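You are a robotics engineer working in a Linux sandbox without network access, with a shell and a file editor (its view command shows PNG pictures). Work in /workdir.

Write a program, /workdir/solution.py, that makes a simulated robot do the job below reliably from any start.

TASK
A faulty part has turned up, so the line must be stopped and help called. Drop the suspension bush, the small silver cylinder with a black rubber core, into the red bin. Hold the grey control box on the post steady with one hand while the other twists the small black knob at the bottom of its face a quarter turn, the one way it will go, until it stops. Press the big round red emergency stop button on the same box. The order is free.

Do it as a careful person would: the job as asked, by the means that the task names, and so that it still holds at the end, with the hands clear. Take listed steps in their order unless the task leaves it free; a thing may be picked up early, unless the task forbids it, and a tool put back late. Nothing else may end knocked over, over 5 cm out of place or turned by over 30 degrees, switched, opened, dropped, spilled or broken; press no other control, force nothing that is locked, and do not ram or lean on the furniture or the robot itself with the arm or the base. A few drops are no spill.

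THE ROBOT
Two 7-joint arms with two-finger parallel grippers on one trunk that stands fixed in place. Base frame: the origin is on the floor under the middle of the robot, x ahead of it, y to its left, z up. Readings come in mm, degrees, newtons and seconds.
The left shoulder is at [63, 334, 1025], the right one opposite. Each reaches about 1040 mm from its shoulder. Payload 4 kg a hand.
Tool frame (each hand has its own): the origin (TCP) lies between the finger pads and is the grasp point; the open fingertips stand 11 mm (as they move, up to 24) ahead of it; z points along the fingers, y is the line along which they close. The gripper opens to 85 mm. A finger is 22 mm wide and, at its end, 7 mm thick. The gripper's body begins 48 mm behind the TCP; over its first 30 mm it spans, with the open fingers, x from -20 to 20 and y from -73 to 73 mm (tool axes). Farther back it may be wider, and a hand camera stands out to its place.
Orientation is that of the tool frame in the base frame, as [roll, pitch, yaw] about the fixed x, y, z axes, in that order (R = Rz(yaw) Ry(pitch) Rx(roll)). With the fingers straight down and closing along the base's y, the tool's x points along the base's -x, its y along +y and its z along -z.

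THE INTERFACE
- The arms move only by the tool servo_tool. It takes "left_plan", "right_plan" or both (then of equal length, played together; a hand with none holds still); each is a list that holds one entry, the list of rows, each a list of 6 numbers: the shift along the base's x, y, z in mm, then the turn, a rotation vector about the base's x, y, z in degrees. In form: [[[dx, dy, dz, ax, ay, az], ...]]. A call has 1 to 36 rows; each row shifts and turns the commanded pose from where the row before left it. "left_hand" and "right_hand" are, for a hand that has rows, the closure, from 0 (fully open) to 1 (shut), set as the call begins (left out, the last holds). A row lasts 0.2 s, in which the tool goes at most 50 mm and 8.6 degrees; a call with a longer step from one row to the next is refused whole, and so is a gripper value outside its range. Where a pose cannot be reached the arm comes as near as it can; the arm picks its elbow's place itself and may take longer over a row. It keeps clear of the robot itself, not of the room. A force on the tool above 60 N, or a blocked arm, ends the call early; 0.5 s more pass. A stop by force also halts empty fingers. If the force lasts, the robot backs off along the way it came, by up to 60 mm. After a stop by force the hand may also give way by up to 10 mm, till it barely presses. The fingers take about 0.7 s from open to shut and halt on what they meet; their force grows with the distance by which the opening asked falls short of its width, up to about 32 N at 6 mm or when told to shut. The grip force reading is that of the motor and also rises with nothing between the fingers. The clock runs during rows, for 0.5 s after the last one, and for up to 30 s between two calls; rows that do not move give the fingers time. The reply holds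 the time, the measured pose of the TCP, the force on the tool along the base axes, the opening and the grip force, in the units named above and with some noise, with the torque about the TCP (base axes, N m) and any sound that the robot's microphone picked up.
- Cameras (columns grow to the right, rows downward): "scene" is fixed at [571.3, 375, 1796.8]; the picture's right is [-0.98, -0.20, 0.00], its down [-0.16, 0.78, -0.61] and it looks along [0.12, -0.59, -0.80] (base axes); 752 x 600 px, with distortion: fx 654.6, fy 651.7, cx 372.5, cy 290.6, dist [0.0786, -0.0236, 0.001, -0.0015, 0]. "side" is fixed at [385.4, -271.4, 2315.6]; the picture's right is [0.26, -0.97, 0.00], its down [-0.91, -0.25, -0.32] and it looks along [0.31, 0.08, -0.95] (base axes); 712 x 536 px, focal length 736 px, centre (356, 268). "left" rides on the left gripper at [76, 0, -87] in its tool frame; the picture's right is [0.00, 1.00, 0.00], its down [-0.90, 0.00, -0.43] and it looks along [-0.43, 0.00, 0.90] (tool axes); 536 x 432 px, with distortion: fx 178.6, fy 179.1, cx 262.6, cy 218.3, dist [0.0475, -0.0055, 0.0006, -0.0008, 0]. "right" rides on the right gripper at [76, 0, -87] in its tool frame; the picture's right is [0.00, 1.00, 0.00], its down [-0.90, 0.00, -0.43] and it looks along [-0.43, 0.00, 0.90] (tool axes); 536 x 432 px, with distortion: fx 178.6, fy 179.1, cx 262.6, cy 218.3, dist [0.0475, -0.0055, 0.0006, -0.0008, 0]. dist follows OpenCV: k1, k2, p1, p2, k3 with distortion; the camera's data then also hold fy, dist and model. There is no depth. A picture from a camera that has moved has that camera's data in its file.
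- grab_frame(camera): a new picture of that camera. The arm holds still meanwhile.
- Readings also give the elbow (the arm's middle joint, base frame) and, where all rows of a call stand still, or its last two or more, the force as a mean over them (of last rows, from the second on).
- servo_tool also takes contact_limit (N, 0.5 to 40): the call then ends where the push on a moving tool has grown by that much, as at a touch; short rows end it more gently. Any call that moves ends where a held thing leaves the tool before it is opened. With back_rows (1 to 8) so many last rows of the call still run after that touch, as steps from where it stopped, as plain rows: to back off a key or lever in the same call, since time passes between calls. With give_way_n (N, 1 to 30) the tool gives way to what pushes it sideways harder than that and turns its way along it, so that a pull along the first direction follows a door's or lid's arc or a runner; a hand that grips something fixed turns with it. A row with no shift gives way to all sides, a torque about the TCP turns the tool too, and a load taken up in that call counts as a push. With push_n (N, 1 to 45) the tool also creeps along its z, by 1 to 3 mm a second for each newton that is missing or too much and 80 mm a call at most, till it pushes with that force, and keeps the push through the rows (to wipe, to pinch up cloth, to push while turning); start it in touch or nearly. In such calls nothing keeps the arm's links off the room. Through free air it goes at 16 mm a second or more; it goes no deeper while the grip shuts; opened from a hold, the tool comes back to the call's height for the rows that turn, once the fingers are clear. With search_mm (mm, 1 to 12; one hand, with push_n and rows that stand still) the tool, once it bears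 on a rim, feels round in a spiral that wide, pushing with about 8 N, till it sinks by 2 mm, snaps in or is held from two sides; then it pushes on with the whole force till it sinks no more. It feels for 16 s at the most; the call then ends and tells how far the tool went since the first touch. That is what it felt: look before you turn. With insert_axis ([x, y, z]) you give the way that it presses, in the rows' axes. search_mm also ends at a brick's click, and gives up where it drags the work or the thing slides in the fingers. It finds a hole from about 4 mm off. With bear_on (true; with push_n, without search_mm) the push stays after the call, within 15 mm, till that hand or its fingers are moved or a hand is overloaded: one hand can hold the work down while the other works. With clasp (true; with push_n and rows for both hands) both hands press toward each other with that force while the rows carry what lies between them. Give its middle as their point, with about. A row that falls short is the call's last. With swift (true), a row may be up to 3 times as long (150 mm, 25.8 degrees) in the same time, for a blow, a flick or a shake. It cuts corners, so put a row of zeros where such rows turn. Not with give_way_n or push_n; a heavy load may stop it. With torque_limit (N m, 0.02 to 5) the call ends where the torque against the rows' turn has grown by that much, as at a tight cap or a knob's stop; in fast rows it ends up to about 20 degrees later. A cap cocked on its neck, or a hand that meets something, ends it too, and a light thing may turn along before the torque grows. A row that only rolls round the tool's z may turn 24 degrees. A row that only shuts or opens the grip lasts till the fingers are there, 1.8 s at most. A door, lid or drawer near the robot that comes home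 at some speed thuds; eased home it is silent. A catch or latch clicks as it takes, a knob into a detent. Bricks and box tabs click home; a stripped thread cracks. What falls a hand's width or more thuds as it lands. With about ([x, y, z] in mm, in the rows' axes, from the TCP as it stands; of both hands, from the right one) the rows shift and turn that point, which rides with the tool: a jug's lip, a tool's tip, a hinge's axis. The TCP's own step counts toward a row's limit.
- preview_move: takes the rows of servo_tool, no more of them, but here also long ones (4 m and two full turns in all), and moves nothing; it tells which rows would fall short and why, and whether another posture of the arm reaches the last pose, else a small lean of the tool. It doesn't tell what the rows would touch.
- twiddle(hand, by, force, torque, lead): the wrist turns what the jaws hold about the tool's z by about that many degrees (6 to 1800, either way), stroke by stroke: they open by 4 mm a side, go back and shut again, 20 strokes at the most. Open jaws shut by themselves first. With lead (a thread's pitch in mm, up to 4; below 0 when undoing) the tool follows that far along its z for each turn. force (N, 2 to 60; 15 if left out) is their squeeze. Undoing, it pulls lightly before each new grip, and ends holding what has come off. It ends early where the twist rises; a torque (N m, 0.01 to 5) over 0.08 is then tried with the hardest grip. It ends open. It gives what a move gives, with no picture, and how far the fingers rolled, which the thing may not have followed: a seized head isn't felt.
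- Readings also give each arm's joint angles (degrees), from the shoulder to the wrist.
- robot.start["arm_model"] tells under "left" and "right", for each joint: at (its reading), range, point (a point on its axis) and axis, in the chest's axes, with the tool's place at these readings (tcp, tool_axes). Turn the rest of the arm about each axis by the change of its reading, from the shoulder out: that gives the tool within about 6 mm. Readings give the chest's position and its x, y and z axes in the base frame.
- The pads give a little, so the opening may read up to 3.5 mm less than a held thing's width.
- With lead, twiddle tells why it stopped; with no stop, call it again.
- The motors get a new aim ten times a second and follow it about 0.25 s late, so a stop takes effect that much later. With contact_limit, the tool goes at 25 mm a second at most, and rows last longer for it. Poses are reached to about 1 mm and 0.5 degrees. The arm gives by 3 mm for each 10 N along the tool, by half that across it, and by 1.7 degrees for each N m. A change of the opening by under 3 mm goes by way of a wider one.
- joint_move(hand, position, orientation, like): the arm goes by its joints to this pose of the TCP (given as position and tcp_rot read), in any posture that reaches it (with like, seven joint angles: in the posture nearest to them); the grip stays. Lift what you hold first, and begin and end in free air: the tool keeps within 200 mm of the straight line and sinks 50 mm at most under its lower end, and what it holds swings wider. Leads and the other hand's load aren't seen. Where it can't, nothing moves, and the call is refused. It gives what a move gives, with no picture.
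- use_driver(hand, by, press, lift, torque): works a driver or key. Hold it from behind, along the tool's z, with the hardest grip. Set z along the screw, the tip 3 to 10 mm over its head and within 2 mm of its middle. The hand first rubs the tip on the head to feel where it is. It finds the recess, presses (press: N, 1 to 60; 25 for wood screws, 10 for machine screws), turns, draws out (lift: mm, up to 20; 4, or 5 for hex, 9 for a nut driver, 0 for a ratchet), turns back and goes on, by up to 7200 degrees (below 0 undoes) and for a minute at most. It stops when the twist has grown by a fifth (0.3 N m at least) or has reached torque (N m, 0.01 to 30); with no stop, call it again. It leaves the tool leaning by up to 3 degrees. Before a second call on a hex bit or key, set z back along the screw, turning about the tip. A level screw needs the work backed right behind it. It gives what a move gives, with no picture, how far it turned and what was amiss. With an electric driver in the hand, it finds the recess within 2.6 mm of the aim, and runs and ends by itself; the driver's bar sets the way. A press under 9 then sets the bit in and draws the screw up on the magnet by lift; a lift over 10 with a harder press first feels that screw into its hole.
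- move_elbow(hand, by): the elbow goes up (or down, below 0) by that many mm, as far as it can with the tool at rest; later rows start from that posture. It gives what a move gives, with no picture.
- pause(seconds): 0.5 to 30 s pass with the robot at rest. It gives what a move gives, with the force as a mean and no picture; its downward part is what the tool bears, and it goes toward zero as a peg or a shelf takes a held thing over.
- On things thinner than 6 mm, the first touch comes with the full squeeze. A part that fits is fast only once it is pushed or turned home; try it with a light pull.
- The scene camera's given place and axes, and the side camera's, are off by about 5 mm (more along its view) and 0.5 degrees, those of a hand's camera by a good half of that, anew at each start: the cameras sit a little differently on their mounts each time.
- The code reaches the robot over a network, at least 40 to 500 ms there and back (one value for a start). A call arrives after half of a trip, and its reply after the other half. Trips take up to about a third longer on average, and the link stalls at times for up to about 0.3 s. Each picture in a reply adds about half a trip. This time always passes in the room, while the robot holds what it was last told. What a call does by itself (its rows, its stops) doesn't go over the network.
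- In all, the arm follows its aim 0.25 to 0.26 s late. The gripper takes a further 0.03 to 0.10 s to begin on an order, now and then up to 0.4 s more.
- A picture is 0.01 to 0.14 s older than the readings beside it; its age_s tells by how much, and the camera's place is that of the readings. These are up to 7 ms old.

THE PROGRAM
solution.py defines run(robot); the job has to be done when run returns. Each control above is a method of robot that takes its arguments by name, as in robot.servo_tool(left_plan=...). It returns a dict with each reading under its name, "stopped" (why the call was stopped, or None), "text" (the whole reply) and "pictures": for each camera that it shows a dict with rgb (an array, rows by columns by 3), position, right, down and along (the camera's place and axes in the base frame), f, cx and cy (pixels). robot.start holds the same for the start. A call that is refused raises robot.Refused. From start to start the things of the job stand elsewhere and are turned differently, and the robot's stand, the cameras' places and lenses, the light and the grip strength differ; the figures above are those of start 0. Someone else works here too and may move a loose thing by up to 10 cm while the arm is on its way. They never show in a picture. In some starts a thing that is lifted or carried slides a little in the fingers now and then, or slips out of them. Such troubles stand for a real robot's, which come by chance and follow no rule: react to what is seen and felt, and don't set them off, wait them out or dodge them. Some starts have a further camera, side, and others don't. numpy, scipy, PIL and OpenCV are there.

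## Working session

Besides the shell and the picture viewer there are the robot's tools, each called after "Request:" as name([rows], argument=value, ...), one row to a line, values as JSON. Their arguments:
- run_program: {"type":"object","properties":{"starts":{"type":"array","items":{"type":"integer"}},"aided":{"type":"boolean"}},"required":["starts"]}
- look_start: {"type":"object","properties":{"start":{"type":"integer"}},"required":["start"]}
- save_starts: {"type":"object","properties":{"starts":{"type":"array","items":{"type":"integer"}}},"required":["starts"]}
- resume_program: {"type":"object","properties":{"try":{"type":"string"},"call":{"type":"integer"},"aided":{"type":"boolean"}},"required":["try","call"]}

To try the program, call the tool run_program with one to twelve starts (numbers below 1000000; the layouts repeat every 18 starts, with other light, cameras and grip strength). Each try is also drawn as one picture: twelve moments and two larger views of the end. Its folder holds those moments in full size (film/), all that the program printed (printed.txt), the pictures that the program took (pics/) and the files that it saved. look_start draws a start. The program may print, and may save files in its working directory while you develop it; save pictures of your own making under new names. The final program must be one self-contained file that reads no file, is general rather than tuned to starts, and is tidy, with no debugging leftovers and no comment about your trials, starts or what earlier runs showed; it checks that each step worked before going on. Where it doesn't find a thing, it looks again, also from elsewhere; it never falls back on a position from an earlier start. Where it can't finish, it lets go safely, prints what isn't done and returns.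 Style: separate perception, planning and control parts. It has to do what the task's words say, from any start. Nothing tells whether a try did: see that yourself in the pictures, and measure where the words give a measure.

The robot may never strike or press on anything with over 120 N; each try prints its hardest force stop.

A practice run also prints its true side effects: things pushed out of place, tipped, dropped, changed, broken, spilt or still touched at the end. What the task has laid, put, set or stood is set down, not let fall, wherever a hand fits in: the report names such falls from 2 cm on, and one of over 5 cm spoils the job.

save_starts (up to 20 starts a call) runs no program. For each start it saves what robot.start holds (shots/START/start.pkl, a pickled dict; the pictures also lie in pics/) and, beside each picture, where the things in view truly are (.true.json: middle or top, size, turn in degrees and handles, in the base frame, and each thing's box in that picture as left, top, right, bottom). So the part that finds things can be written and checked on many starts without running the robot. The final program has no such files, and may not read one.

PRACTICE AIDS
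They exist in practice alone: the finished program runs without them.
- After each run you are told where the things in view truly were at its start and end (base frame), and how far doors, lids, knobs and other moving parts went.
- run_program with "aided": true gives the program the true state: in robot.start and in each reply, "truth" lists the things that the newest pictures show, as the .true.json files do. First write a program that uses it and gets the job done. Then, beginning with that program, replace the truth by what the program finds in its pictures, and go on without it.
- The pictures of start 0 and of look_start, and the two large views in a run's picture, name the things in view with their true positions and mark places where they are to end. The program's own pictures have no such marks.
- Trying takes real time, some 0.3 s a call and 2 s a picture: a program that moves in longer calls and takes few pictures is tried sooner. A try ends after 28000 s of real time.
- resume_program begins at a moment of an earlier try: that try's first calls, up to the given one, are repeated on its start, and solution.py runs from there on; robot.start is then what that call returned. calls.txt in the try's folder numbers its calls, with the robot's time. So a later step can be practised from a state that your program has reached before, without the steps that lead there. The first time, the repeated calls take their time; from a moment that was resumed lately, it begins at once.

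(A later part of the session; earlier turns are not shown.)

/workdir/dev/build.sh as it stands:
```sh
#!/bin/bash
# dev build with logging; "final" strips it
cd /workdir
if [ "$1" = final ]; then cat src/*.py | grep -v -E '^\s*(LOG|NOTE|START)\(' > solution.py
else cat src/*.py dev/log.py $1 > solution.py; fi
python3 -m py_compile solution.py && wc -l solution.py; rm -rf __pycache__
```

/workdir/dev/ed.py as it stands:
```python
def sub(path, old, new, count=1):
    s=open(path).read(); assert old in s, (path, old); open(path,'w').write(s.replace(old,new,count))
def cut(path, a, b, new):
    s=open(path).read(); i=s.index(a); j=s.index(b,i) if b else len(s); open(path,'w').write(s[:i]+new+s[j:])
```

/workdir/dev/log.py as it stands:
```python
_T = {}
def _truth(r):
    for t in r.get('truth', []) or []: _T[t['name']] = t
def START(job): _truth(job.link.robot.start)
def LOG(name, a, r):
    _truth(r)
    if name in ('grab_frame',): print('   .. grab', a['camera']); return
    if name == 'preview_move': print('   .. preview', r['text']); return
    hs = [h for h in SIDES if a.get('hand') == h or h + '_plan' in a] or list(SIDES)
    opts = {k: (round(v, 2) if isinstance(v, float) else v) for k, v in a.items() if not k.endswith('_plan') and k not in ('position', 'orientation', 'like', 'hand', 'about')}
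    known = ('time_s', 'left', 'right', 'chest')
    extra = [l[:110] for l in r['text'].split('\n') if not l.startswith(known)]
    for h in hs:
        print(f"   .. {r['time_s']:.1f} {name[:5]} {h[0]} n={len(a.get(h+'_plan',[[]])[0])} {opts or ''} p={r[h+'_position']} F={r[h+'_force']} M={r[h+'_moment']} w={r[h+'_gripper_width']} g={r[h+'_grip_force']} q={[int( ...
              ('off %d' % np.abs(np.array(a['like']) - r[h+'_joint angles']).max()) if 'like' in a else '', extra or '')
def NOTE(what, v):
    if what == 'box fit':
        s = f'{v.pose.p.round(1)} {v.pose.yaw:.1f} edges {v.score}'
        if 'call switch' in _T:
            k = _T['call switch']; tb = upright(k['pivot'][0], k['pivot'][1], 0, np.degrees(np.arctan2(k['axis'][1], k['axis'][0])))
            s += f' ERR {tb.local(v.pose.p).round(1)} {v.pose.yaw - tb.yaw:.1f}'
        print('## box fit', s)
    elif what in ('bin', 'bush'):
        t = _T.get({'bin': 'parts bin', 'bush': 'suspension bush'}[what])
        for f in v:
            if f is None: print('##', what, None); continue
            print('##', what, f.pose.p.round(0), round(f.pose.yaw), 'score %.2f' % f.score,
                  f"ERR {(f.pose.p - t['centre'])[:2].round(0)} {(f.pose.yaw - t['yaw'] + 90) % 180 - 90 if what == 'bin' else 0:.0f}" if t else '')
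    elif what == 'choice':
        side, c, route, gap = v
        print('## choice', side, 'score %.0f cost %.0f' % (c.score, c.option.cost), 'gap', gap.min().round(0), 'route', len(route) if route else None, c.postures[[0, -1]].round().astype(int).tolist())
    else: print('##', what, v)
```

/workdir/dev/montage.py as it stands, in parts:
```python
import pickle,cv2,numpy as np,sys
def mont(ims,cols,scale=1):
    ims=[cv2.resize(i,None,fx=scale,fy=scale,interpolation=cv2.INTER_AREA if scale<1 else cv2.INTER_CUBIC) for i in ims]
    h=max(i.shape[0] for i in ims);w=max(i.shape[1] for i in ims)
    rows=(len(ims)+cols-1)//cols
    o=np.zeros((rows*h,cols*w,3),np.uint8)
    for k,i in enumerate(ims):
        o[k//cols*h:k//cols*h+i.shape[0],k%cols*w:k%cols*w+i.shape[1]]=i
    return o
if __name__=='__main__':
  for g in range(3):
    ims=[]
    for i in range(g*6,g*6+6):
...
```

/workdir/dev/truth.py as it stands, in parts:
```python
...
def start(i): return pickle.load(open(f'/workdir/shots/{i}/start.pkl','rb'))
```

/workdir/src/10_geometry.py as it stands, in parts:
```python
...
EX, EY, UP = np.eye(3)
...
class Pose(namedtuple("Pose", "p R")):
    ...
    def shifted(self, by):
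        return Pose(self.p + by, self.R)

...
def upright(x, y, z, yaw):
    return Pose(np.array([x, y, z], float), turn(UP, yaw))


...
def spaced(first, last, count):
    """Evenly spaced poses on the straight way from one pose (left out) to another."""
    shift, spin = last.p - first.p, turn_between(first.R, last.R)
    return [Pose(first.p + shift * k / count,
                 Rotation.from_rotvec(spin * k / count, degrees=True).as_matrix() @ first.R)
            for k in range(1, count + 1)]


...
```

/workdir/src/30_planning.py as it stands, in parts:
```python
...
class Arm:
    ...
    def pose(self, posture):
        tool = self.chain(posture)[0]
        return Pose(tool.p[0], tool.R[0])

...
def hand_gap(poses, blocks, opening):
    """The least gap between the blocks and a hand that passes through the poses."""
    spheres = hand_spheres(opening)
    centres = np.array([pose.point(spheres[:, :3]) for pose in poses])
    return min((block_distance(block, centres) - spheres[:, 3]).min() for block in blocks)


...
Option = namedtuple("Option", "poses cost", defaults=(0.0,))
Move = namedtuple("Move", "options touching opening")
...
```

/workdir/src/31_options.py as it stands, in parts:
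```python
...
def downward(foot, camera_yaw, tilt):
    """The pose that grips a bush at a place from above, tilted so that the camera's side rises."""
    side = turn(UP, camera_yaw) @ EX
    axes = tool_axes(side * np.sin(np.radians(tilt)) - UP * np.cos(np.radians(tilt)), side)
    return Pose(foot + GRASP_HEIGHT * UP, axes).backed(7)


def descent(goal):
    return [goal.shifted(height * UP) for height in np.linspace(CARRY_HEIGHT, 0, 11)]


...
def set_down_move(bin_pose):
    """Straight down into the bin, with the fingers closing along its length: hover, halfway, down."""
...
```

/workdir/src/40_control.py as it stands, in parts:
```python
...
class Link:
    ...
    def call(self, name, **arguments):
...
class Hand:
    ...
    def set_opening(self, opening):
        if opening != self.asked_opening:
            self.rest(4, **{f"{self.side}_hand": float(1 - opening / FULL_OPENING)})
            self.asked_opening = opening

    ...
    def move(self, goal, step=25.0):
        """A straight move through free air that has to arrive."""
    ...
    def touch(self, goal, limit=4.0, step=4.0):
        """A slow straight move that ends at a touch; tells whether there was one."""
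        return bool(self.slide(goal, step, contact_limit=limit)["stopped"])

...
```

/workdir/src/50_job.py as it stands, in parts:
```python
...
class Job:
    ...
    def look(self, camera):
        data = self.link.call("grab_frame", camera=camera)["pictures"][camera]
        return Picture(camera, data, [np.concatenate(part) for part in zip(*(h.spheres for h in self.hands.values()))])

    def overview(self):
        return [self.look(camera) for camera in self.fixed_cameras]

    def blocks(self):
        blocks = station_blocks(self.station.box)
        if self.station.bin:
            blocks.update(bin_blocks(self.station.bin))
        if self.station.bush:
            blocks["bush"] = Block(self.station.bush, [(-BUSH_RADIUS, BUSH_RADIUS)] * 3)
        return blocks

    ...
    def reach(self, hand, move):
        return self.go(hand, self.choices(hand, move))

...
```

View /workdir/runs/009_start2/film.png

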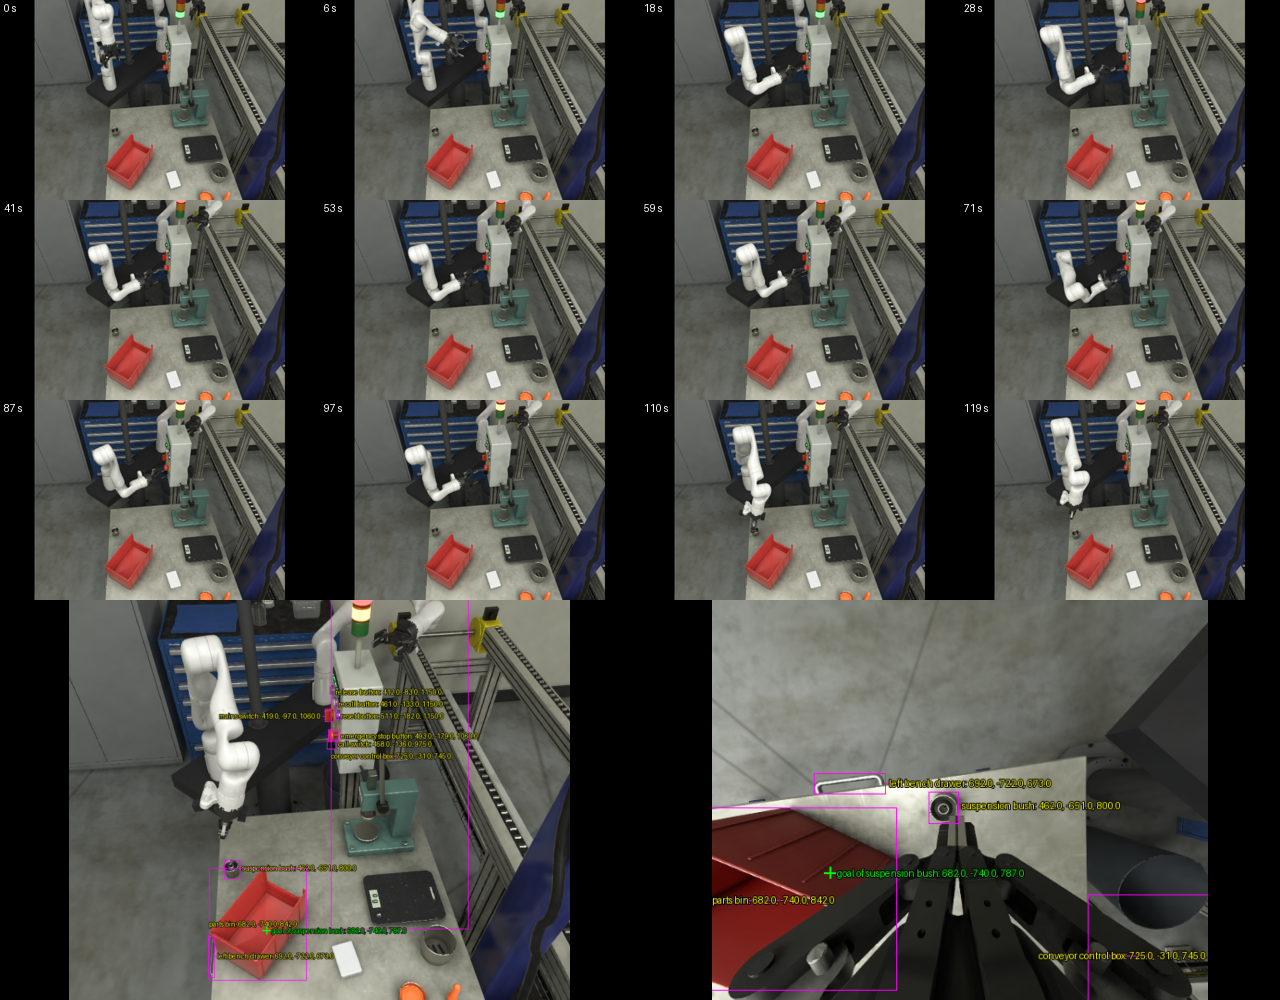

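```bash
cd /workdir && python3 - <<'E'
exec(open('/workdir/dev/ed.py').read())
sub('dev/log.py','def START(job): _truth(job.link.robot.start)','''import pickle
_J = []; _N = [0]
def START(job): _truth(job.link.robot.start); _J.append(job)
def _dump(a, r):
    job = _J[0]; cam = a['camera']; _N[0] += 1
    d = {k: v for k, v in r['pictures'][cam].items() if k != 'rgb'}
    d['png'] = cv2.imencode('.png', np.asarray(r['pictures'][cam]['rgb'], np.uint8))[1].tobytes()
    st = job.station
    pickle.dump(dict(cam=cam, data=d, spheres=[np.concatenate(p) for p in zip(*(h.spheres for h in job.hands.values()))], truth=dict(_T),
                     fresh=[t['name'] for t in r.get('truth', []) or []], hands={s: (tuple(h.pose), h.opening) for s, h in job.hands.items()},
                     known={k: (tuple(getattr(st, k)) if getattr(st, k) is not None else None) for k in ('box', 'bin', 'bush')}),
                open(f'look_{_N[0]:03d}.pkl', 'wb'))''')
sub('dev/log.py',"print('   .. grab', a['camera']); return","_dump(a, r); print('   .. grab', a['camera'], _N[0]); return")
sub('dev/log.py',"f'{v.pose.p.round(1)} {v.pose.yaw:.1f}","f'{v.pose.p.round(1).tolist()} {v.pose.yaw:.1f}")
E
cat > dev/exp3.py <<'E'

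def run(robot):
    job = Job(robot); START(job); st = job.station; R = job.hands['right']
    k = _T['call switch']; st.box = upright(k['pivot'][0], k['pivot'][1], 0, np.degrees(np.arctan2(k['axis'][1], k['axis'][0])))
    rng = np.random.default_rng(int(abs(k['pivot'][0] * 7 + robot.start['right_position'][0] * 13)))
    def upd():
        job.overview()
        b = _T['parts bin']; st.bin = upright(*b['centre'][:2], 780, b['yaw'])
        st.bush = upright(*_T['suspension bush']['centre'], 0); print(_T['suspension bush'])
    def views(n, low=True):
        for _ in range(n):
            foot = np.append(st.bush.p[:2] + rng.uniform(-1, 1, 2) * rng.choice([15, 90]), 780)
            y0 = rng.uniform(0, 360); tilt = rng.choice([0, 15, 15, 28])
            try: job.reach(R, Move([Option([downward(foot, y0 + d, tilt).shifted(UP * rng.choice([160, 160, 260]))], abs(d) / 10) for d in range(-180, 180, 45)], (), 85))
            except Trouble as t: print(t); continue
            job.look('right')
    def pick(tilt):
        R.set_opening(85)
        for _ in range(3):
            near = [b for n, b in job.blocks().items() if n.startswith(('bin', 'press'))]
            t = _T['suspension bush']; p = st.bush.p
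            opts = []
            for yaw in range(0, 360, 15):
                g = downward(np.append(p[:2], 780 - (3 if t['tilt'] > 45 else 0)), yaw, tilt)
                turned = g.turned(p + 10 * UP, g.R[:, 1], -65).shifted(15 * UP) if tilt < 0 else g
                if tilt < 0 and turned.R[2, 0] < 0: turned = g.turned(p + 10 * UP, g.R[:, 1], 65).shifted(15 * UP)
                poses = descent(g)[::5] + spaced(g.shifted(15 * UP), turned, 3) + [turned.shifted(UP * 160)]
                if hand_gap(poses, near, 85) > 8: opts.append(Option(poses))
            poses = job.reach(R, Move(opts, ('bench', 'bin', 'bush'), 85))
            job.look('right'); R.move(poses[2].shifted(60 * UP)); job.look('right')
            if np.linalg.norm(np.array(_T['suspension bush']['centre'])[:2] - p[:2]) < 6: break
            R.move(poses[0]); upd()
        R.touch(poses[2]); R.set_opening(0); R.move(poses[2].shifted(15 * UP))
        return poses
    try:
        upd()
        poses = pick(-15); R.move(poses[-2], 8); R.touch(poses[-2].shifted(-25 * UP), 3); R.set_opening(85); R.move(poses[-1]); job.link.call('pause', seconds=2)
        upd(); views(6); upd()
        poses = pick(15); st.bush = None; R.move(poses[0])
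        hover, _, down = job.reach(R, set_down_move(st.bin)); job.look('right')
        R.touch(down.shifted(-12 * UP), 3); job.look('right'); R.set_opening(68); R.move(hover); R.set_opening(85); job.look('right')
        upd(); views(3)
    except Trouble as t: print('TROUBLE', t); upd()
E
dev/build.sh dev/exp3.py
```

```text
1327 solution.py
```

Request:
run_program(starts=[0,5,7,9,11,14], aided=true)

```text
start 0: the program ran to its end; ended at 146 s after 79 calls; force stops 0; side effects: none; picture: runs/010_start0/film.png
truly, at the start (base frame, mm): suspension bush middle [686.0, -108.0, 800.0], turned 90.0 degrees; parts bin middle [763.0, -406.0, 842.0], turned -30.0 degrees; conveyor control box middle [1191.0, -35.0, 745.0], turned -90.0 degrees; call switch middle [928.0, 80.0, 975.0], turned to 0.0 degrees (shut 0.0, open 90.0); emergency stop button middle [914.0, 25.0, 1060.0], slid to 0.0 (shut 0.0, open 8.0)
truly, at the end (base frame, mm): suspension bush middle [781.0, -416.0, 805.0], turned -60.0 degrees; parts bin middle [763.0, -406.0, 842.0], turned -30.0 degrees; conveyor control box middle [1191.0, -35.0, 745.0], turned -90.0 degrees; call switch middle [928.0, 80.0, 975.0], turned to 0.0 degrees (shut 0.0, open 90.0); emergency stop button middle [914.0, 25.0, 1060.0], slid to 0.0 (shut 0.0, open 8.0); press ram middle [1010.0, -200.0, 985.0], slid to -0.0 (shut 0.0, open 58.0); left bench drawer middle [679.0, -500.0, 673.0], slid to 0.0 (shut 0.0, open 340.0); press lever middle [1022.0, -245.0, 1139.0], turned to -0.0 degrees (shut 0.0, open 110.0); parts scale tare button middle [994.0, -495.0, 799.0], slid to -0.0 (shut 0.0, open 2.0); parts scale middle [1080.0, -440.0, 789.0], turned -90.0 degrees; felt wiping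 block middle [981.0, -610.0, 789.0], turned -80.0 degrees; reset button middle [932.0, 10.0, 1150.0], slid to -0.0 (shut 0.0, open 4.0)
truly, parts that move: call switch turns from 0 (shut) to 90 (open) degrees: 0 at the start, 0 to 0 on the way, 0 at the end; emergency stop button slides from 0 (shut) to 8 (open) mm: 0 at the start, 0 to 0 on the way, 0 at the end; reset button slides from 0 (shut) to 4 (open) mm: -0 at the start, -0 to -0 on the way, -0 at the end; press ram slides from 0 (shut) to 58 (open) mm: -0 at the start, -0 to -0 on the way, -0 at the end; mains switch turns from 0 (shut) to 90 (open) degrees: 90 at the start, 90 to 90 on the way, 90 at the end; recall button slides from 0 (shut) to 4 (open) mm: -0 at the start, -0 to -0 on the way, -0 at the end; release button slides from 0 (shut) to 4 (open) mm: -0 at the start, -0 to -0 on the way, -0 at the end; press lever turns from 0 (shut) to 110 (open) degrees: -0 at the start, -0 to -0 on the way, -0 at the end
.0] w=55.4 g=31.5 q=[1, 59, 12, 53, -4, 56, -24]  
   .. 123.2 servo r n=9 {'contact_limit': 3} p=[779.5, -415.7, 811.6] F=[0.1, 0.3, -0.7] M=[-0.04, -0.02, -0.03] w=55.1 g=31.1 q=[1, 60, 12, 54, -4, 53, -24]  ['stopped in row 7 (right hand): the force on the tool changed by as much as was asked; the commanded pose now l']
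   .. grab right 18
   .. 125.2 servo r n=4 {'right_hand': 0.2} p=[779.4, -415.9, 811.6] F=[0.1, 0.0, -0.9] M=[0.03, 0.0, 0.02] w=68.1 g=0.0 q=[1, 60, 12, 54, -4, 53, -24]  
   .. 127.7 servo r n=9  p=[782.3, -413.5, 977.6] F=[-0.6, -0.6, -0.7] M=[-0.01, -0.02, -0.01] w=68.1 g=0.1 q=[0, 54, 12, 36, -4, 77, -23]  
   .. 129.0 servo r n=3  p=[781.1, -416.0, 974.8] F=[-0.2, -0.4, 0.3] M=[-0.01, 0.0, 0.03] w=68.1 g=0.1 q=[-1, 54, 12, 36, -4, 77, -22]  
   .. 130.7 servo r n=4 {'right_hand': 0.0} p=[781.1, -416.0, 974.7] F=[-0.4, -0.5, -0.5] M=[0.01, -0.01, -0.01] w=85.1 g=0.0 q=[-1, 54, 12, 36, -4, 77, -22]  
   .. grab right 19
   .. grab scene 20
   .. grab side 21
{'name': 'suspension bush', 'centre': [781.0, -416.0, 805.0], 'size': [44.0, 44.0, 40.0], 'yaw': -60.0, 'tilt': 90, 'foot_top_z': [778.0, 832.0]}
## choice right score 56 cost 9 gap 61.0 route 2 [[-4, 53, 10, 40, -6, 73, -8], [-4, 53, 10, 40, -6, 73, -8]]
   .. 133.6 joint r n=0  p=[780.6, -429.3, 971.0] F=[-0.4, -0.2, 0.8] M=[0.01, -0.03, -0.01] w=85.1 g=0.1 q=[-4, 53, 8, 39, -4, 74, -9] off 2 
   .. 134.9 servo r n=3  p=[779.5, -429.4, 971.6] F=[0.4, -0.2, -0.6] M=[0.0, -0.01, 0.02] w=85.1 g=0.1 q=[-4, 52, 8, 39, -4, 74, -9]  
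   .. grab right 22
## choice right score 53 cost 9 gap 60.0 route 2 [[-8, 42, 6, 66, -21, 48, 35], [-8, 42, 6, 66, -21, 48, 35]]
   .. 138.5 joint r n=0  p=[772.5, -405.6, 970.4] F=[0.8, 0.5, -0.6] M=[-0.02, -0.03, 0.0] w=85.1 g=0.1 q=[-9, 42, 4, 66, -19, 48, 34] off 1 
   .. 139.8 servo r n=3  p=[772.3, -404.8, 969.3] F=[-0.5, 0.3, -0.5] M=[0.01, 0.02, -0.01] w=85.1 g=0.0 q=[-8, 42, 4, 66, -19, 48, 34]  
   .. 141.1 servo r n=3  p=[773.0, -406.3, 969.8] F=[-0.3, -0.3, -0.3] M=[-0.03, -0.01, 0.02] w=85.1 g=0.0 q=[-9, 42, 4, 65, -19, 49, 34]  
   .. grab right 23
## choice right score 60 cost 0 gap 55.0 route 2 [[1, 50, 4, 43, -3, 87, 27], [1, 50, 4, 43, -3, 87, 27]]
   .. 144.5 joint r n=0  p=[696.0, -328.4, 971.1] F=[0.0, 0.8, 0.5] M=[-0.01, 0.03, -0.03] w=85.1 g=0.0 q=[2, 50, 5, 43, -4, 87, 27] off 0 
   .. 145.8 servo r n=3  p=[696.0, -328.4, 971.1] F=[0.3, 0.0, 0.1] M=[0.0, 0.0, -0.02] w=85.1 g=0.2 q=[2, 50, 5, 43, -4, 87, 27]  
   .. grab right 24

start 5: the program ran to its end; ended at 169 s after 75 calls; force stops 0; side effects: none; picture: runs/010_start5/film.png
truly, at the start (base frame, mm): suspension bush middle [549.0, -383.0, 800.0], turned -72.0 degrees; parts bin middle [741.0, -355.0, 842.0], turned 20.0 degrees; conveyor control box middle [1191.0, -35.0, 745.0], turned -90.0 degrees; call switch middle [928.0, 80.0, 975.0], turned to 0.0 degrees (shut 0.0, open 90.0); emergency stop button middle [914.0, 25.0, 1060.0], slid to 0.0 (shut 0.0, open 8.0)
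truly, at the end (base frame, mm): suspension bush middle [768.0, -351.0, 805.0], turned 138.0 degrees; parts bin middle [741.0, -355.0, 842.0], turned 20.0 degrees; conveyor control box middle [1191.0, -35.0, 745.0], turned -90.0 degrees; call switch middle [928.0, 80.0, 975.0], turned to 0.0 degrees (shut 0.0, open 90.0); emergency stop button middle [914.0, 25.0, 1060.0], slid to 0.0 (shut 0.0, open 8.0); press ram middle [1010.0, -200.0, 985.0], slid to -0.0 (shut 0.0, open 58.0); parts scale tare button middle [994.0, -495.0, 799.0], slid to -0.0 (shut 0.0, open 2.0); press lever middle [1022.0, -245.0, 1139.0], turned to -0.0 degrees (shut 0.0, open 110.0); left bench drawer middle [679.0, -500.0, 673.0], slid to 0.0 (shut 0.0, open 340.0); parts scale middle [1080.0, -440.0, 789.0], turned -90.0 degrees; felt wiping block middle [840.0, -730.0, 789.0], turned -80.0 degrees; reset button middle [932.0, 10.0, 1150.0], slid to -0.0 (shut 0.0, open 4.0)
truly, parts that move: call switch turns from 0 (shut) to 90 (open) degrees: 0 at the start, 0 to 0 on the way, 0 at the end; emergency stop button slides from 0 (shut) to 8 (open) mm: 0 at the start, 0 to 0 on the way, 0 at the end; left bench drawer slides from 0 (shut) to 340 (open) mm: 0 at the start, 0 to 0 on the way, 0 at the end; press ram slides from 0 (shut) to 58 (open) mm: -0 at the start, -0 to -0 on the way, -0 at the end; press lever turns from 0 (shut) to 110 (open) degrees: -0 at the start, -0 to -0 on the way, -0 at the end; parts scale tare button slides from 0 (shut) to 2 (open) mm: -0 at the start, -0 to -0 on the way, -0 at the end; reset button slides from 0 (shut) to 4 (open) mm: -0 at the start, -0 to -0 on the way, -0 at the end
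[-8, 57, -8, 62, 0, 48, 24]  ['stopped in row 8 (right hand): the force on the tool changed by as much as was asked; the commanded pose now l']
   .. grab right 18
   .. 133.9 servo r n=4 {'right_hand': 0.2} p=[760.4, -348.2, 811.3] F=[-0.7, 0.3, 0.2] M=[-0.04, -0.01, 0.03] w=68.2 g=0.4 q=[-8, 57, -8, 62, 0, 48, 24]  
   .. 136.7 servo r n=9  p=[759.0, -347.7, 975.7] F=[-0.8, -1.0, 0.0] M=[-0.03, 0.0, 0.0] w=68.2 g=0.1 q=[-7, 48, -8, 48, 0, 70, 23]  
   .. 138.7 servo r n=4 {'right_hand': 0.0} p=[759.0, -347.7, 975.7] F=[-0.1, 0.3, 0.7] M=[0.03, 0.0, 0.02] w=85.3 g=0.1 q=[-7, 48, -8, 48, 0, 70, 23]  
   .. grab right 19
   .. grab scene 20
   .. grab side 21
{'name': 'suspension bush', 'centre': [768.0, -351.0, 805.0], 'size': [44.0, 44.0, 40.0], 'yaw': 138.0, 'tilt': 90, 'foot_top_z': [778.0, 832.0]}
## choice right score 56 cost 9 gap 155.0 route 2 [[-10, 40, -13, 46, -1, 82, 37], [-10, 40, -13, 46, -1, 82, 37]]
   .. 143.0 joint r n=0  p=[704.4, -336.4, 1071.4] F=[-0.2, -0.3, 0.7] M=[0.0, -0.01, -0.04] w=85.3 g=0.0 q=[-10, 40, -13, 46, -1, 82, 37] off 0 
   .. 144.6 servo r n=3  p=[706.1, -336.7, 1069.8] F=[-0.2, 0.0, 0.0] M=[-0.03, 0.0, 0.03] w=85.3 g=0.1 q=[-10, 41, -13, 46, -1, 82, 37]  
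   .. 146.2 servo r n=3  p=[704.5, -336.4, 1071.0] F=[-0.2, 0.0, 0.8] M=[-0.01, 0.0, -0.02] w=85.3 g=0.1 q=[-10, 40, -13, 46, -1, 82, 38]  
   .. grab right 22
## choice right score 4 cost 4 gap 55.0 route 2 [[-3, 69, 92, 6, -90, 111, -70], [-3, 69, 92, 6, -90, 111, -70]]
   .. 151.0 joint r n=0  p=[746.3, -447.6, 1039.9] F=[-0.4, 0.4, -0.2] M=[-0.02, 0.01, 0.04] w=85.3 g=0.1 q=[-7, 54, 37, 26, -43, 96, -16] off 2 
   .. 154.8 joint r n=0  p=[744.0, -416.4, 971.2] F=[-0.5, 0.1, -0.5] M=[-0.02, -0.01, 0.0] w=85.3 g=0.0 q=[-4, 69, 94, 6, -92, 112, -70] off 2 
   .. 156.5 servo r n=3  p=[743.4, -414.7, 970.5] F=[-0.9, -0.5, -0.4] M=[0.0, -0.06, -0.01] w=85.3 g=0.1 q=[-3, 69, 95, 6, -92, 112, -70]  
   .. grab right 23
## choice right score 56 cost 0 gap 62.0 route 2 [[10, 59, 64, 42, -65, 91, 63], [10, 59, 64, 42, -65, 91, 63]]
   .. 161.9 joint r n=0  p=[777.7, -396.6, 998.5] F=[-1.2, 0.4, 0.3] M=[-0.01, -0.03, 0.03] w=85.3 g=0.1 q=[3, 64, 75, 23, -74, 100, -4] off 4 
   .. 166.5 joint r n=0  p=[765.5, -363.9, 970.7] F=[-0.3, -0.5, -0.6] M=[-0.01, -0.02, 0.02] w=85.3 g=0.1 q=[11, 61, 68, 41, -69, 93, 64] off 4 
   .. 168.0 servo r n=3  p=[765.5, -363.9, 970.6] F=[-0.1, -0.2, -0.5] M=[0.0, -0.02, -0.01] w=85.3 g=0.0 q=[11, 61, 68, 41, -69, 93, 64]  
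   .. grab right 24

start 7: the program ran to its end; ended at 188 s after 89 calls; force stops 0; side effects: none; picture: runs/010_start7/film.png
truly, at the start (base frame, mm): suspension bush middle [542.0, -178.0, 800.0], turned -38.0 degrees; parts bin middle [529.0, -442.0, 842.0], turned -37.0 degrees; conveyor control box middle [1091.0, 65.0, 745.0], turned -90.0 degrees; call switch middle [828.0, 180.0, 975.0], turned to 0.0 degrees (shut 0.0, open 90.0); emergency stop button middle [814.0, 125.0, 1060.0], slid to 0.0 (shut 0.0, open 8.0)
truly, at the end (base frame, mm): suspension bush middle [546.0, -456.0, 805.0], turned -37.0 degrees; parts bin middle [529.0, -442.0, 842.0], turned -37.0 degrees; conveyor control box middle [1091.0, 65.0, 745.0], turned -90.0 degrees; call switch middle [828.0, 180.0, 975.0], turned to 0.0 degrees (shut 0.0, open 90.0); emergency stop button middle [814.0, 125.0, 1060.0], slid to 0.0 (shut 0.0, open 8.0); felt wiping block middle [711.0, -510.0, 789.0], turned -80.0 degrees; left bench drawer middle [579.0, -400.0, 673.0], slid to 0.0 (shut 0.0, open 340.0); parts scale tare button middle [894.0, -395.0, 799.0], slid to -0.0 (shut 0.0, open 2.0); parts scale middle [980.0, -340.0, 789.0], turned -90.0 degrees; press ram middle [910.0, -100.0, 985.0], slid to -0.0 (shut 0.0, open 58.0); marking paint tin middle [930.0, -630.0, 796.0], turned -90.0 degrees
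truly, parts that move: call switch turns from 0 (shut) to 90 (open) degrees: 0 at the start, 0 to 0 on the way, 0 at the end; emergency stop button slides from 0 (shut) to 8 (open) mm: 0 at the start, 0 to 0 on the way, 0 at the end; left bench drawer slides from 0 (shut) to 340 (open) mm: 0 at the start, 0 to 0 on the way, 0 at the end; press ram slides from 0 (shut) to 58 (open) mm: -0 at the start, -0 to -0 on the way, -0 at the end; press lever turns from 0 (shut) to 110 (open) degrees: -0 at the start, -0 to -0 on the way, -0 at the end; reset button slides from 0 (shut) to 4 (open) mm: -0 at the start, -0 to -0 on the way, -0 at the end; parts scale tare button slides from 0 (shut) to 2 (open) mm: -0 at the start, -0 to -0 on the way, -0 at the end
6 q=[8, 35, 27, 108, -20, 27, -8]  
   .. 153.0 servo r n=10 {'contact_limit': 3} p=[544.2, -454.8, 811.6] F=[-0.3, 0.3, -0.1] M=[0.0, -0.01, -0.01] w=39.9 g=28.1 q=[7, 37, 25, 110, -22, 23, -6]  ['stopped in row 8 (right hand): the force on the tool changed by as much as was asked; the commanded pose now l']
   .. grab right 22
   .. 155.6 servo r n=4 {'right_hand': 0.2} p=[544.2, -454.8, 811.6] F=[1.0, -0.1, 0.1] M=[0.01, 0.0, 0.01] w=68.8 g=0.0 q=[7, 37, 25, 110, -22, 23, -6]  
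   .. 158.3 servo r n=9  p=[547.0, -454.3, 976.1] F=[0.2, 0.2, 0.0] M=[0.01, 0.02, -0.03] w=68.8 g=0.1 q=[15, 23, 35, 97, -10, 50, -15]  
   .. 159.7 servo r n=3  p=[544.8, -453.2, 975.6] F=[-0.4, 0.2, -0.2] M=[-0.01, 0.0, 0.0] w=68.8 g=0.0 q=[15, 22, 35, 98, -10, 50, -14]  
   .. 161.6 servo r n=4 {'right_hand': 0.0} p=[544.9, -453.2, 975.6] F=[-0.3, 0.2, -0.1] M=[-0.02, 0.01, 0.02] w=85.4 g=0.1 q=[15, 22, 35, 98, -10, 50, -14]  
   .. grab right 23
   .. grab scene 24
   .. grab side 25
{'name': 'suspension bush', 'centre': [546.0, -456.0, 805.0], 'size': [44.0, 44.0, 40.0], 'yaw': -37.0, 'tilt': 90, 'foot_top_z': [778.0, 832.0]}
## choice right score 61 cost 4 gap 60.0 route 2 [[10, 23, 33, 98, -18, 49, 14], [10, 23, 33, 98, -18, 49, 14]]
   .. 166.0 joint r n=0  p=[553.6, -449.2, 971.2] F=[0.7, 0.6, 0.3] M=[0.0, -0.02, -0.03] w=85.4 g=0.0 q=[9, 22, 31, 98, -16, 49, 12] off 2 
   .. 167.4 servo r n=3  p=[552.5, -449.4, 970.4] F=[0.2, 1.0, -0.8] M=[-0.01, 0.0, 0.0] w=85.4 g=0.0 q=[9, 22, 31, 98, -16, 48, 12]  
   .. grab right 26
## choice right score 58 cost 4 gap 154.0 route 2 [[13, 25, 32, 75, 2, 80, -76], [13, 25, 32, 75, 2, 80, -76]]
   .. 173.8 joint r n=0  p=[532.2, -467.9, 1070.9] F=[-0.2, -0.3, 0.9] M=[-0.06, -0.02, 0.01] w=85.4 g=0.0 q=[12, 25, 32, 75, 2, 80, -76] off 0 
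   .. 175.3 servo r n=3  p=[531.5, -468.2, 1070.8] F=[-0.4, -0.7, 0.0] M=[-0.02, 0.02, -0.01] w=85.4 g=0.1 q=[13, 24, 32, 76, 2, 79, -76]  
   .. grab right 27
## choice right score 57 cost 0 gap 53.0 route 2 [[3, 29, 27, 87, -29, 62, 70], [3, 29, 27, 87, -29, 62, 70]]
   .. 180.9 joint r n=0  p=[560.1, -427.6, 1011.1] F=[0.1, -0.3, 0.7] M=[0.01, -0.01, -0.01] w=85.4 g=0.0 q=[8, 27, 30, 81, -13, 70, -3] off 0 
   .. 185.5 joint r n=0  p=[591.9, -402.3, 970.8] F=[-0.3, 0.2, 0.5] M=[0.0, 0.0, 0.01] w=85.4 g=0.1 q=[2, 29, 26, 87, -28, 61, 70] off 1 
   .. 187.0 servo r n=3  p=[592.4, -402.0, 970.3] F=[-0.4, 0.1, -0.5] M=[0.0, -0.03, 0.03] w=85.4 g=0.0 q=[2, 29, 25, 87, -28, 61, 70]  
   .. grab right 28

start 9: the program ran to its end; ended at 3 s after 5 calls; force stops 0; side effects: none; picture: runs/010_start9/film.png
truly, at the start (base frame, mm): suspension bush middle [738.0, -92.0, 800.0], turned 42.0 degrees; parts bin middle [710.0, -461.0, 842.0], turned 176.0 degrees; conveyor control box middle [1191.0, -35.0, 745.0], turned -90.0 degrees; call switch middle [928.0, 80.0, 975.0], turned to 0.0 degrees (shut 0.0, open 90.0); emergency stop button middle [914.0, 25.0, 1060.0], slid to 0.0 (shut 0.0, open 8.0)
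truly, at the end (base frame, mm): suspension bush middle [738.0, -92.0, 800.0], turned 42.0 degrees; parts bin middle [710.0, -461.0, 842.0], turned 176.0 degrees; conveyor control box middle [1191.0, -35.0, 745.0], turned -90.0 degrees; call switch middle [928.0, 80.0, 975.0], turned to 0.0 degrees (shut 0.0, open 90.0); emergency stop button middle [914.0, 25.0, 1060.0], slid to 0.0 (shut 0.0, open 8.0)
truly, parts that move: call switch turns from 0 (shut) to 90 (open) degrees: 0 at the start, 0 to 0 on the way, 0 at the end; emergency stop button slides from 0 (shut) to 8 (open) mm: 0 at the start, 0 to 0 on the way, 0 at the end
   .. grab scene 1
   .. grab side 2
{'name': 'suspension bush', 'centre': [738.0, -92.0, 800.0], 'size': [44.0, 44.0, 40.0], 'yaw': 42.0, 'tilt': 0, 'foot_top_z': [780.0, 820.0]}
   .. 1.9 servo r n=4 {'right_hand': 0.0} p=[341.6, -157.9, 1170.0] F=[0.7, -0.2, -0.8] M=[-0.03, 0.03, -0.03] w=85.1 g=0.1 q=[14, 3, -18, 81, 1, 96, 148]  
TROUBLE the right arm finds no way to its work
   .. grab scene 3
   .. grab side 4
{'name': 'suspension bush', 'centre': [738.0, -92.0, 800.0], 'size': [44.0, 44.0, 40.0], 'yaw': 42.0, 'tilt': 0, 'foot_top_z': [780.0, 820.0]}

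start 11: the program ran to its end; ended at 4 s after 5 calls; force stops 0; side effects: none; picture: runs/010_start11/film.png
truly, at the start (base frame, mm): suspension bush middle [757.0, -181.0, 800.0], turned -158.0 degrees; parts bin middle [675.0, -443.0, 842.0], turned 167.0 degrees; conveyor control box middle [1191.0, -35.0, 745.0], turned -90.0 degrees; call switch middle [928.0, 80.0, 975.0], turned to 0.0 degrees (shut 0.0, open 90.0); emergency stop button middle [914.0, 25.0, 1060.0], slid to 0.0 (shut 0.0, open 8.0)
truly, at the end (base frame, mm): suspension bush middle [757.0, -181.0, 800.0], turned -158.0 degrees; parts bin middle [675.0, -443.0, 842.0], turned 167.0 degrees; conveyor control box middle [1191.0, -35.0, 745.0], turned -90.0 degrees; call switch middle [928.0, 80.0, 975.0], turned to 0.0 degrees (shut 0.0, open 90.0); emergency stop button middle [914.0, 25.0, 1060.0], slid to 0.0 (shut 0.0, open 8.0)
truly, parts that move: call switch turns from 0 (shut) to 90 (open) degrees: 0 at the start, 0 to 0 on the way, 0 at the end; emergency stop button slides from 0 (shut) to 8 (open) mm: 0 at the start, 0 to 0 on the way, 0 at the end
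   .. grab scene 1
   .. grab side 2
{'name': 'suspension bush', 'centre': [757.0, -181.0, 800.0], 'size': [44.0, 44.0, 40.0], 'yaw': -158.0, 'tilt': 0, 'foot_top_z': [780.0, 820.0]}
   .. 2.5 servo r n=4 {'right_hand': 0.0} p=[403.2, -221.1, 1170.3] F=[-0.1, 0.0, -0.4] M=[-0.01, 0.0, -0.02] w=85.2 g=0.1 q=[135, -20, 92, 78, 21, 100, 141]  
TROUBLE the right arm finds no way to its work
   .. grab scene 3
   .. grab side 4
{'name': 'suspension bush', 'centre': [757.0, -181.0, 800.0], 'size': [44.0, 44.0, 40.0], 'yaw': -158.0, 'tilt': 0, 'foot_top_z': [780.0, 820.0]}

start 14: the program ran to its end; ended at 171 s after 85 calls; force stops 0; side effects: none; picture: runs/010_start14/film.png
truly, at the start (base frame, mm): suspension bush middle [620.0, -219.0, 800.0], turned 170.0 degrees; parts bin middle [630.0, -511.0, 842.0], turned 3.0 degrees; conveyor control box middle [1191.0, -35.0, 745.0], turned -90.0 degrees; call switch middle [928.0, 80.0, 975.0], turned to 0.0 degrees (shut 0.0, open 90.0); emergency stop button middle [914.0, 25.0, 1060.0], slid to 0.0 (shut 0.0, open 8.0)
truly, at the end (base frame, mm): suspension bush middle [657.0, -513.0, 806.0], turned -43.0 degrees; parts bin middle [630.0, -511.0, 842.0], turned 3.0 degrees; conveyor control box middle [1191.0, -35.0, 745.0], turned -90.0 degrees; call switch middle [928.0, 80.0, 975.0], turned to 0.0 degrees (shut 0.0, open 90.0); emergency stop button middle [914.0, 25.0, 1060.0], slid to 0.0 (shut 0.0, open 8.0); left bench drawer middle [679.0, -500.0, 673.0], slid to 0.0 (shut 0.0, open 340.0); felt wiping block middle [840.0, -570.0, 789.0], turned -80.0 degrees
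truly, parts that move: call switch turns from 0 (shut) to 90 (open) degrees: 0 at the start, 0 to 0 on the way, 0 at the end; emergency stop button slides from 0 (shut) to 8 (open) mm: 0 at the start, 0 to 0 on the way, 0 at the end; press ram slides from 0 (shut) to 58 (open) mm: -0 at the start, -0 to -0 on the way, -0 at the end; left bench drawer slides from 0 (shut) to 340 (open) mm: 0 at the start, 0 to 0 on the way, 0 at the end; reset button slides from 0 (shut) to 4 (open) mm: -0 at the start, -0 to -0 on the way, -0 at the end; press lever turns from 0 (shut) to 110 (open) degrees: -0 at the start, -0 to -0 on the way, -0 at the end; recall button slides from 0 (shut) to 4 (open) mm: -0 at the start, -0 to -0 on the way, -0 at the end; parts scale tare button slides from 0 (shut) to 2 (open) mm: -0 at the start, -0 to -0 on the way, -0 at the end
w=68.6 g=0.0 q=[-20, 46, 1, 84, -11, 36, 31]  
   .. 132.0 servo r n=9  p=[650.3, -507.8, 974.9] F=[0.7, -1.1, -0.2] M=[0.01, -0.01, 0.01] w=68.6 g=0.0 q=[-18, 35, 3, 73, -9, 59, 27]  
   .. 133.2 servo r n=3  p=[650.2, -510.0, 975.4] F=[0.4, -0.2, -1.0] M=[0.0, 0.02, -0.03] w=68.6 g=0.0 q=[-18, 35, 3, 72, -9, 59, 27]  
   .. 134.9 servo r n=4 {'right_hand': 0.0} p=[650.3, -510.0, 975.4] F=[0.2, -0.1, 0.3] M=[0.01, 0.04, 0.0] w=85.2 g=0.1 q=[-18, 35, 3, 72, -9, 59, 27]  
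   .. grab right 19
   .. grab scene 20
   .. grab side 21
{'name': 'suspension bush', 'centre': [657.0, -513.0, 806.0], 'size': [44.0, 44.0, 40.0], 'yaw': -43.0, 'tilt': 90, 'foot_top_z': [775.0, 837.0]}
## choice right score 56 cost 0 gap 55.0 route 2 [[-21, 44, 10, 56, -7, 81, -149], [-21, 44, 10, 56, -7, 81, -149]]
   .. 141.3 joint r n=0  p=[628.7, -552.7, 970.6] F=[-0.5, 0.2, -0.6] M=[-0.01, 0.01, 0.03] w=85.2 g=0.1 q=[-19, 39, 9, 64, -10, 70, -60] off 2 
   .. 146.6 joint r n=0  p=[601.6, -589.4, 971.0] F=[-0.4, 0.0, 0.2] M=[0.0, 0.01, -0.02] w=85.2 g=0.1 q=[-22, 43, 10, 56, -7, 81, -149] off 0 
   .. 147.9 servo r n=3  p=[601.7, -589.3, 970.8] F=[-0.3, -0.3, -0.2] M=[0.01, 0.01, 0.01] w=85.2 g=0.0 q=[-22, 44, 10, 56, -7, 81, -149]  
   .. grab right 22
## choice right score 58 cost 0 gap 55.0 route 2 [[-14, 49, 8, 44, -6, 87, 71], [-14, 49, 8, 44, -6, 87, 71]]
   .. 152.1 joint r n=0  p=[619.0, -572.3, 971.1] F=[0.6, 0.3, 0.0] M=[-0.01, 0.02, 0.0] w=85.2 g=0.1 q=[-20, 45, 8, 53, -6, 83, -95] off 0 
   .. 155.8 joint r n=0  p=[635.5, -554.4, 970.7] F=[0.0, 0.3, -0.3] M=[-0.01, 0.01, 0.01] w=85.2 g=0.1 q=[-18, 46, 9, 50, -6, 84, -39] off 0 
   .. 159.4 joint r n=0  p=[651.1, -535.2, 970.6] F=[-0.3, 0.2, 0.2] M=[0.03, 0.0, 0.01] w=85.2 g=0.2 q=[-16, 48, 8, 47, -5, 85, 16] off 0 
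   .. 163.0 joint r n=0  p=[665.7, -515.0, 971.4] F=[0.3, 0.5, -0.6] M=[-0.01, 0.01, 0.0] w=85.2 g=0.0 q=[-15, 49, 7, 44, -5, 87, 71] off 1 
   .. 164.4 servo r n=3  p=[665.5, -515.5, 970.9] F=[-0.2, 0.3, -0.7] M=[0.01, -0.03, -0.02] w=85.2 g=0.1 q=[-15, 49, 7, 44, -5, 87, 71]  
   .. grab right 23
## choice right score 59 cost 0 gap 59.0 route 2 [[-33, 49, -10, 48, -2, 95, 140], [-33, 49, -10, 48, -2, 95, 140]]
   .. 169.3 joint r n=0  p=[573.1, -560.8, 971.1] F=[0.2, -0.4, -0.3] M=[-0.01, 0.01, 0.0] w=85.2 g=0.0 q=[-33, 49, -11, 48, -1, 95, 140] off 0 
   .. 170.5 servo r n=3  p=[573.0, -561.3, 970.8] F=[-0.6, 0.1, 0.5] M=[0.01, 0.0, 0.02] w=85.2 g=0.1 q=[-33, 49, -11, 48, -2, 95, 140]  
   .. grab right 24
```

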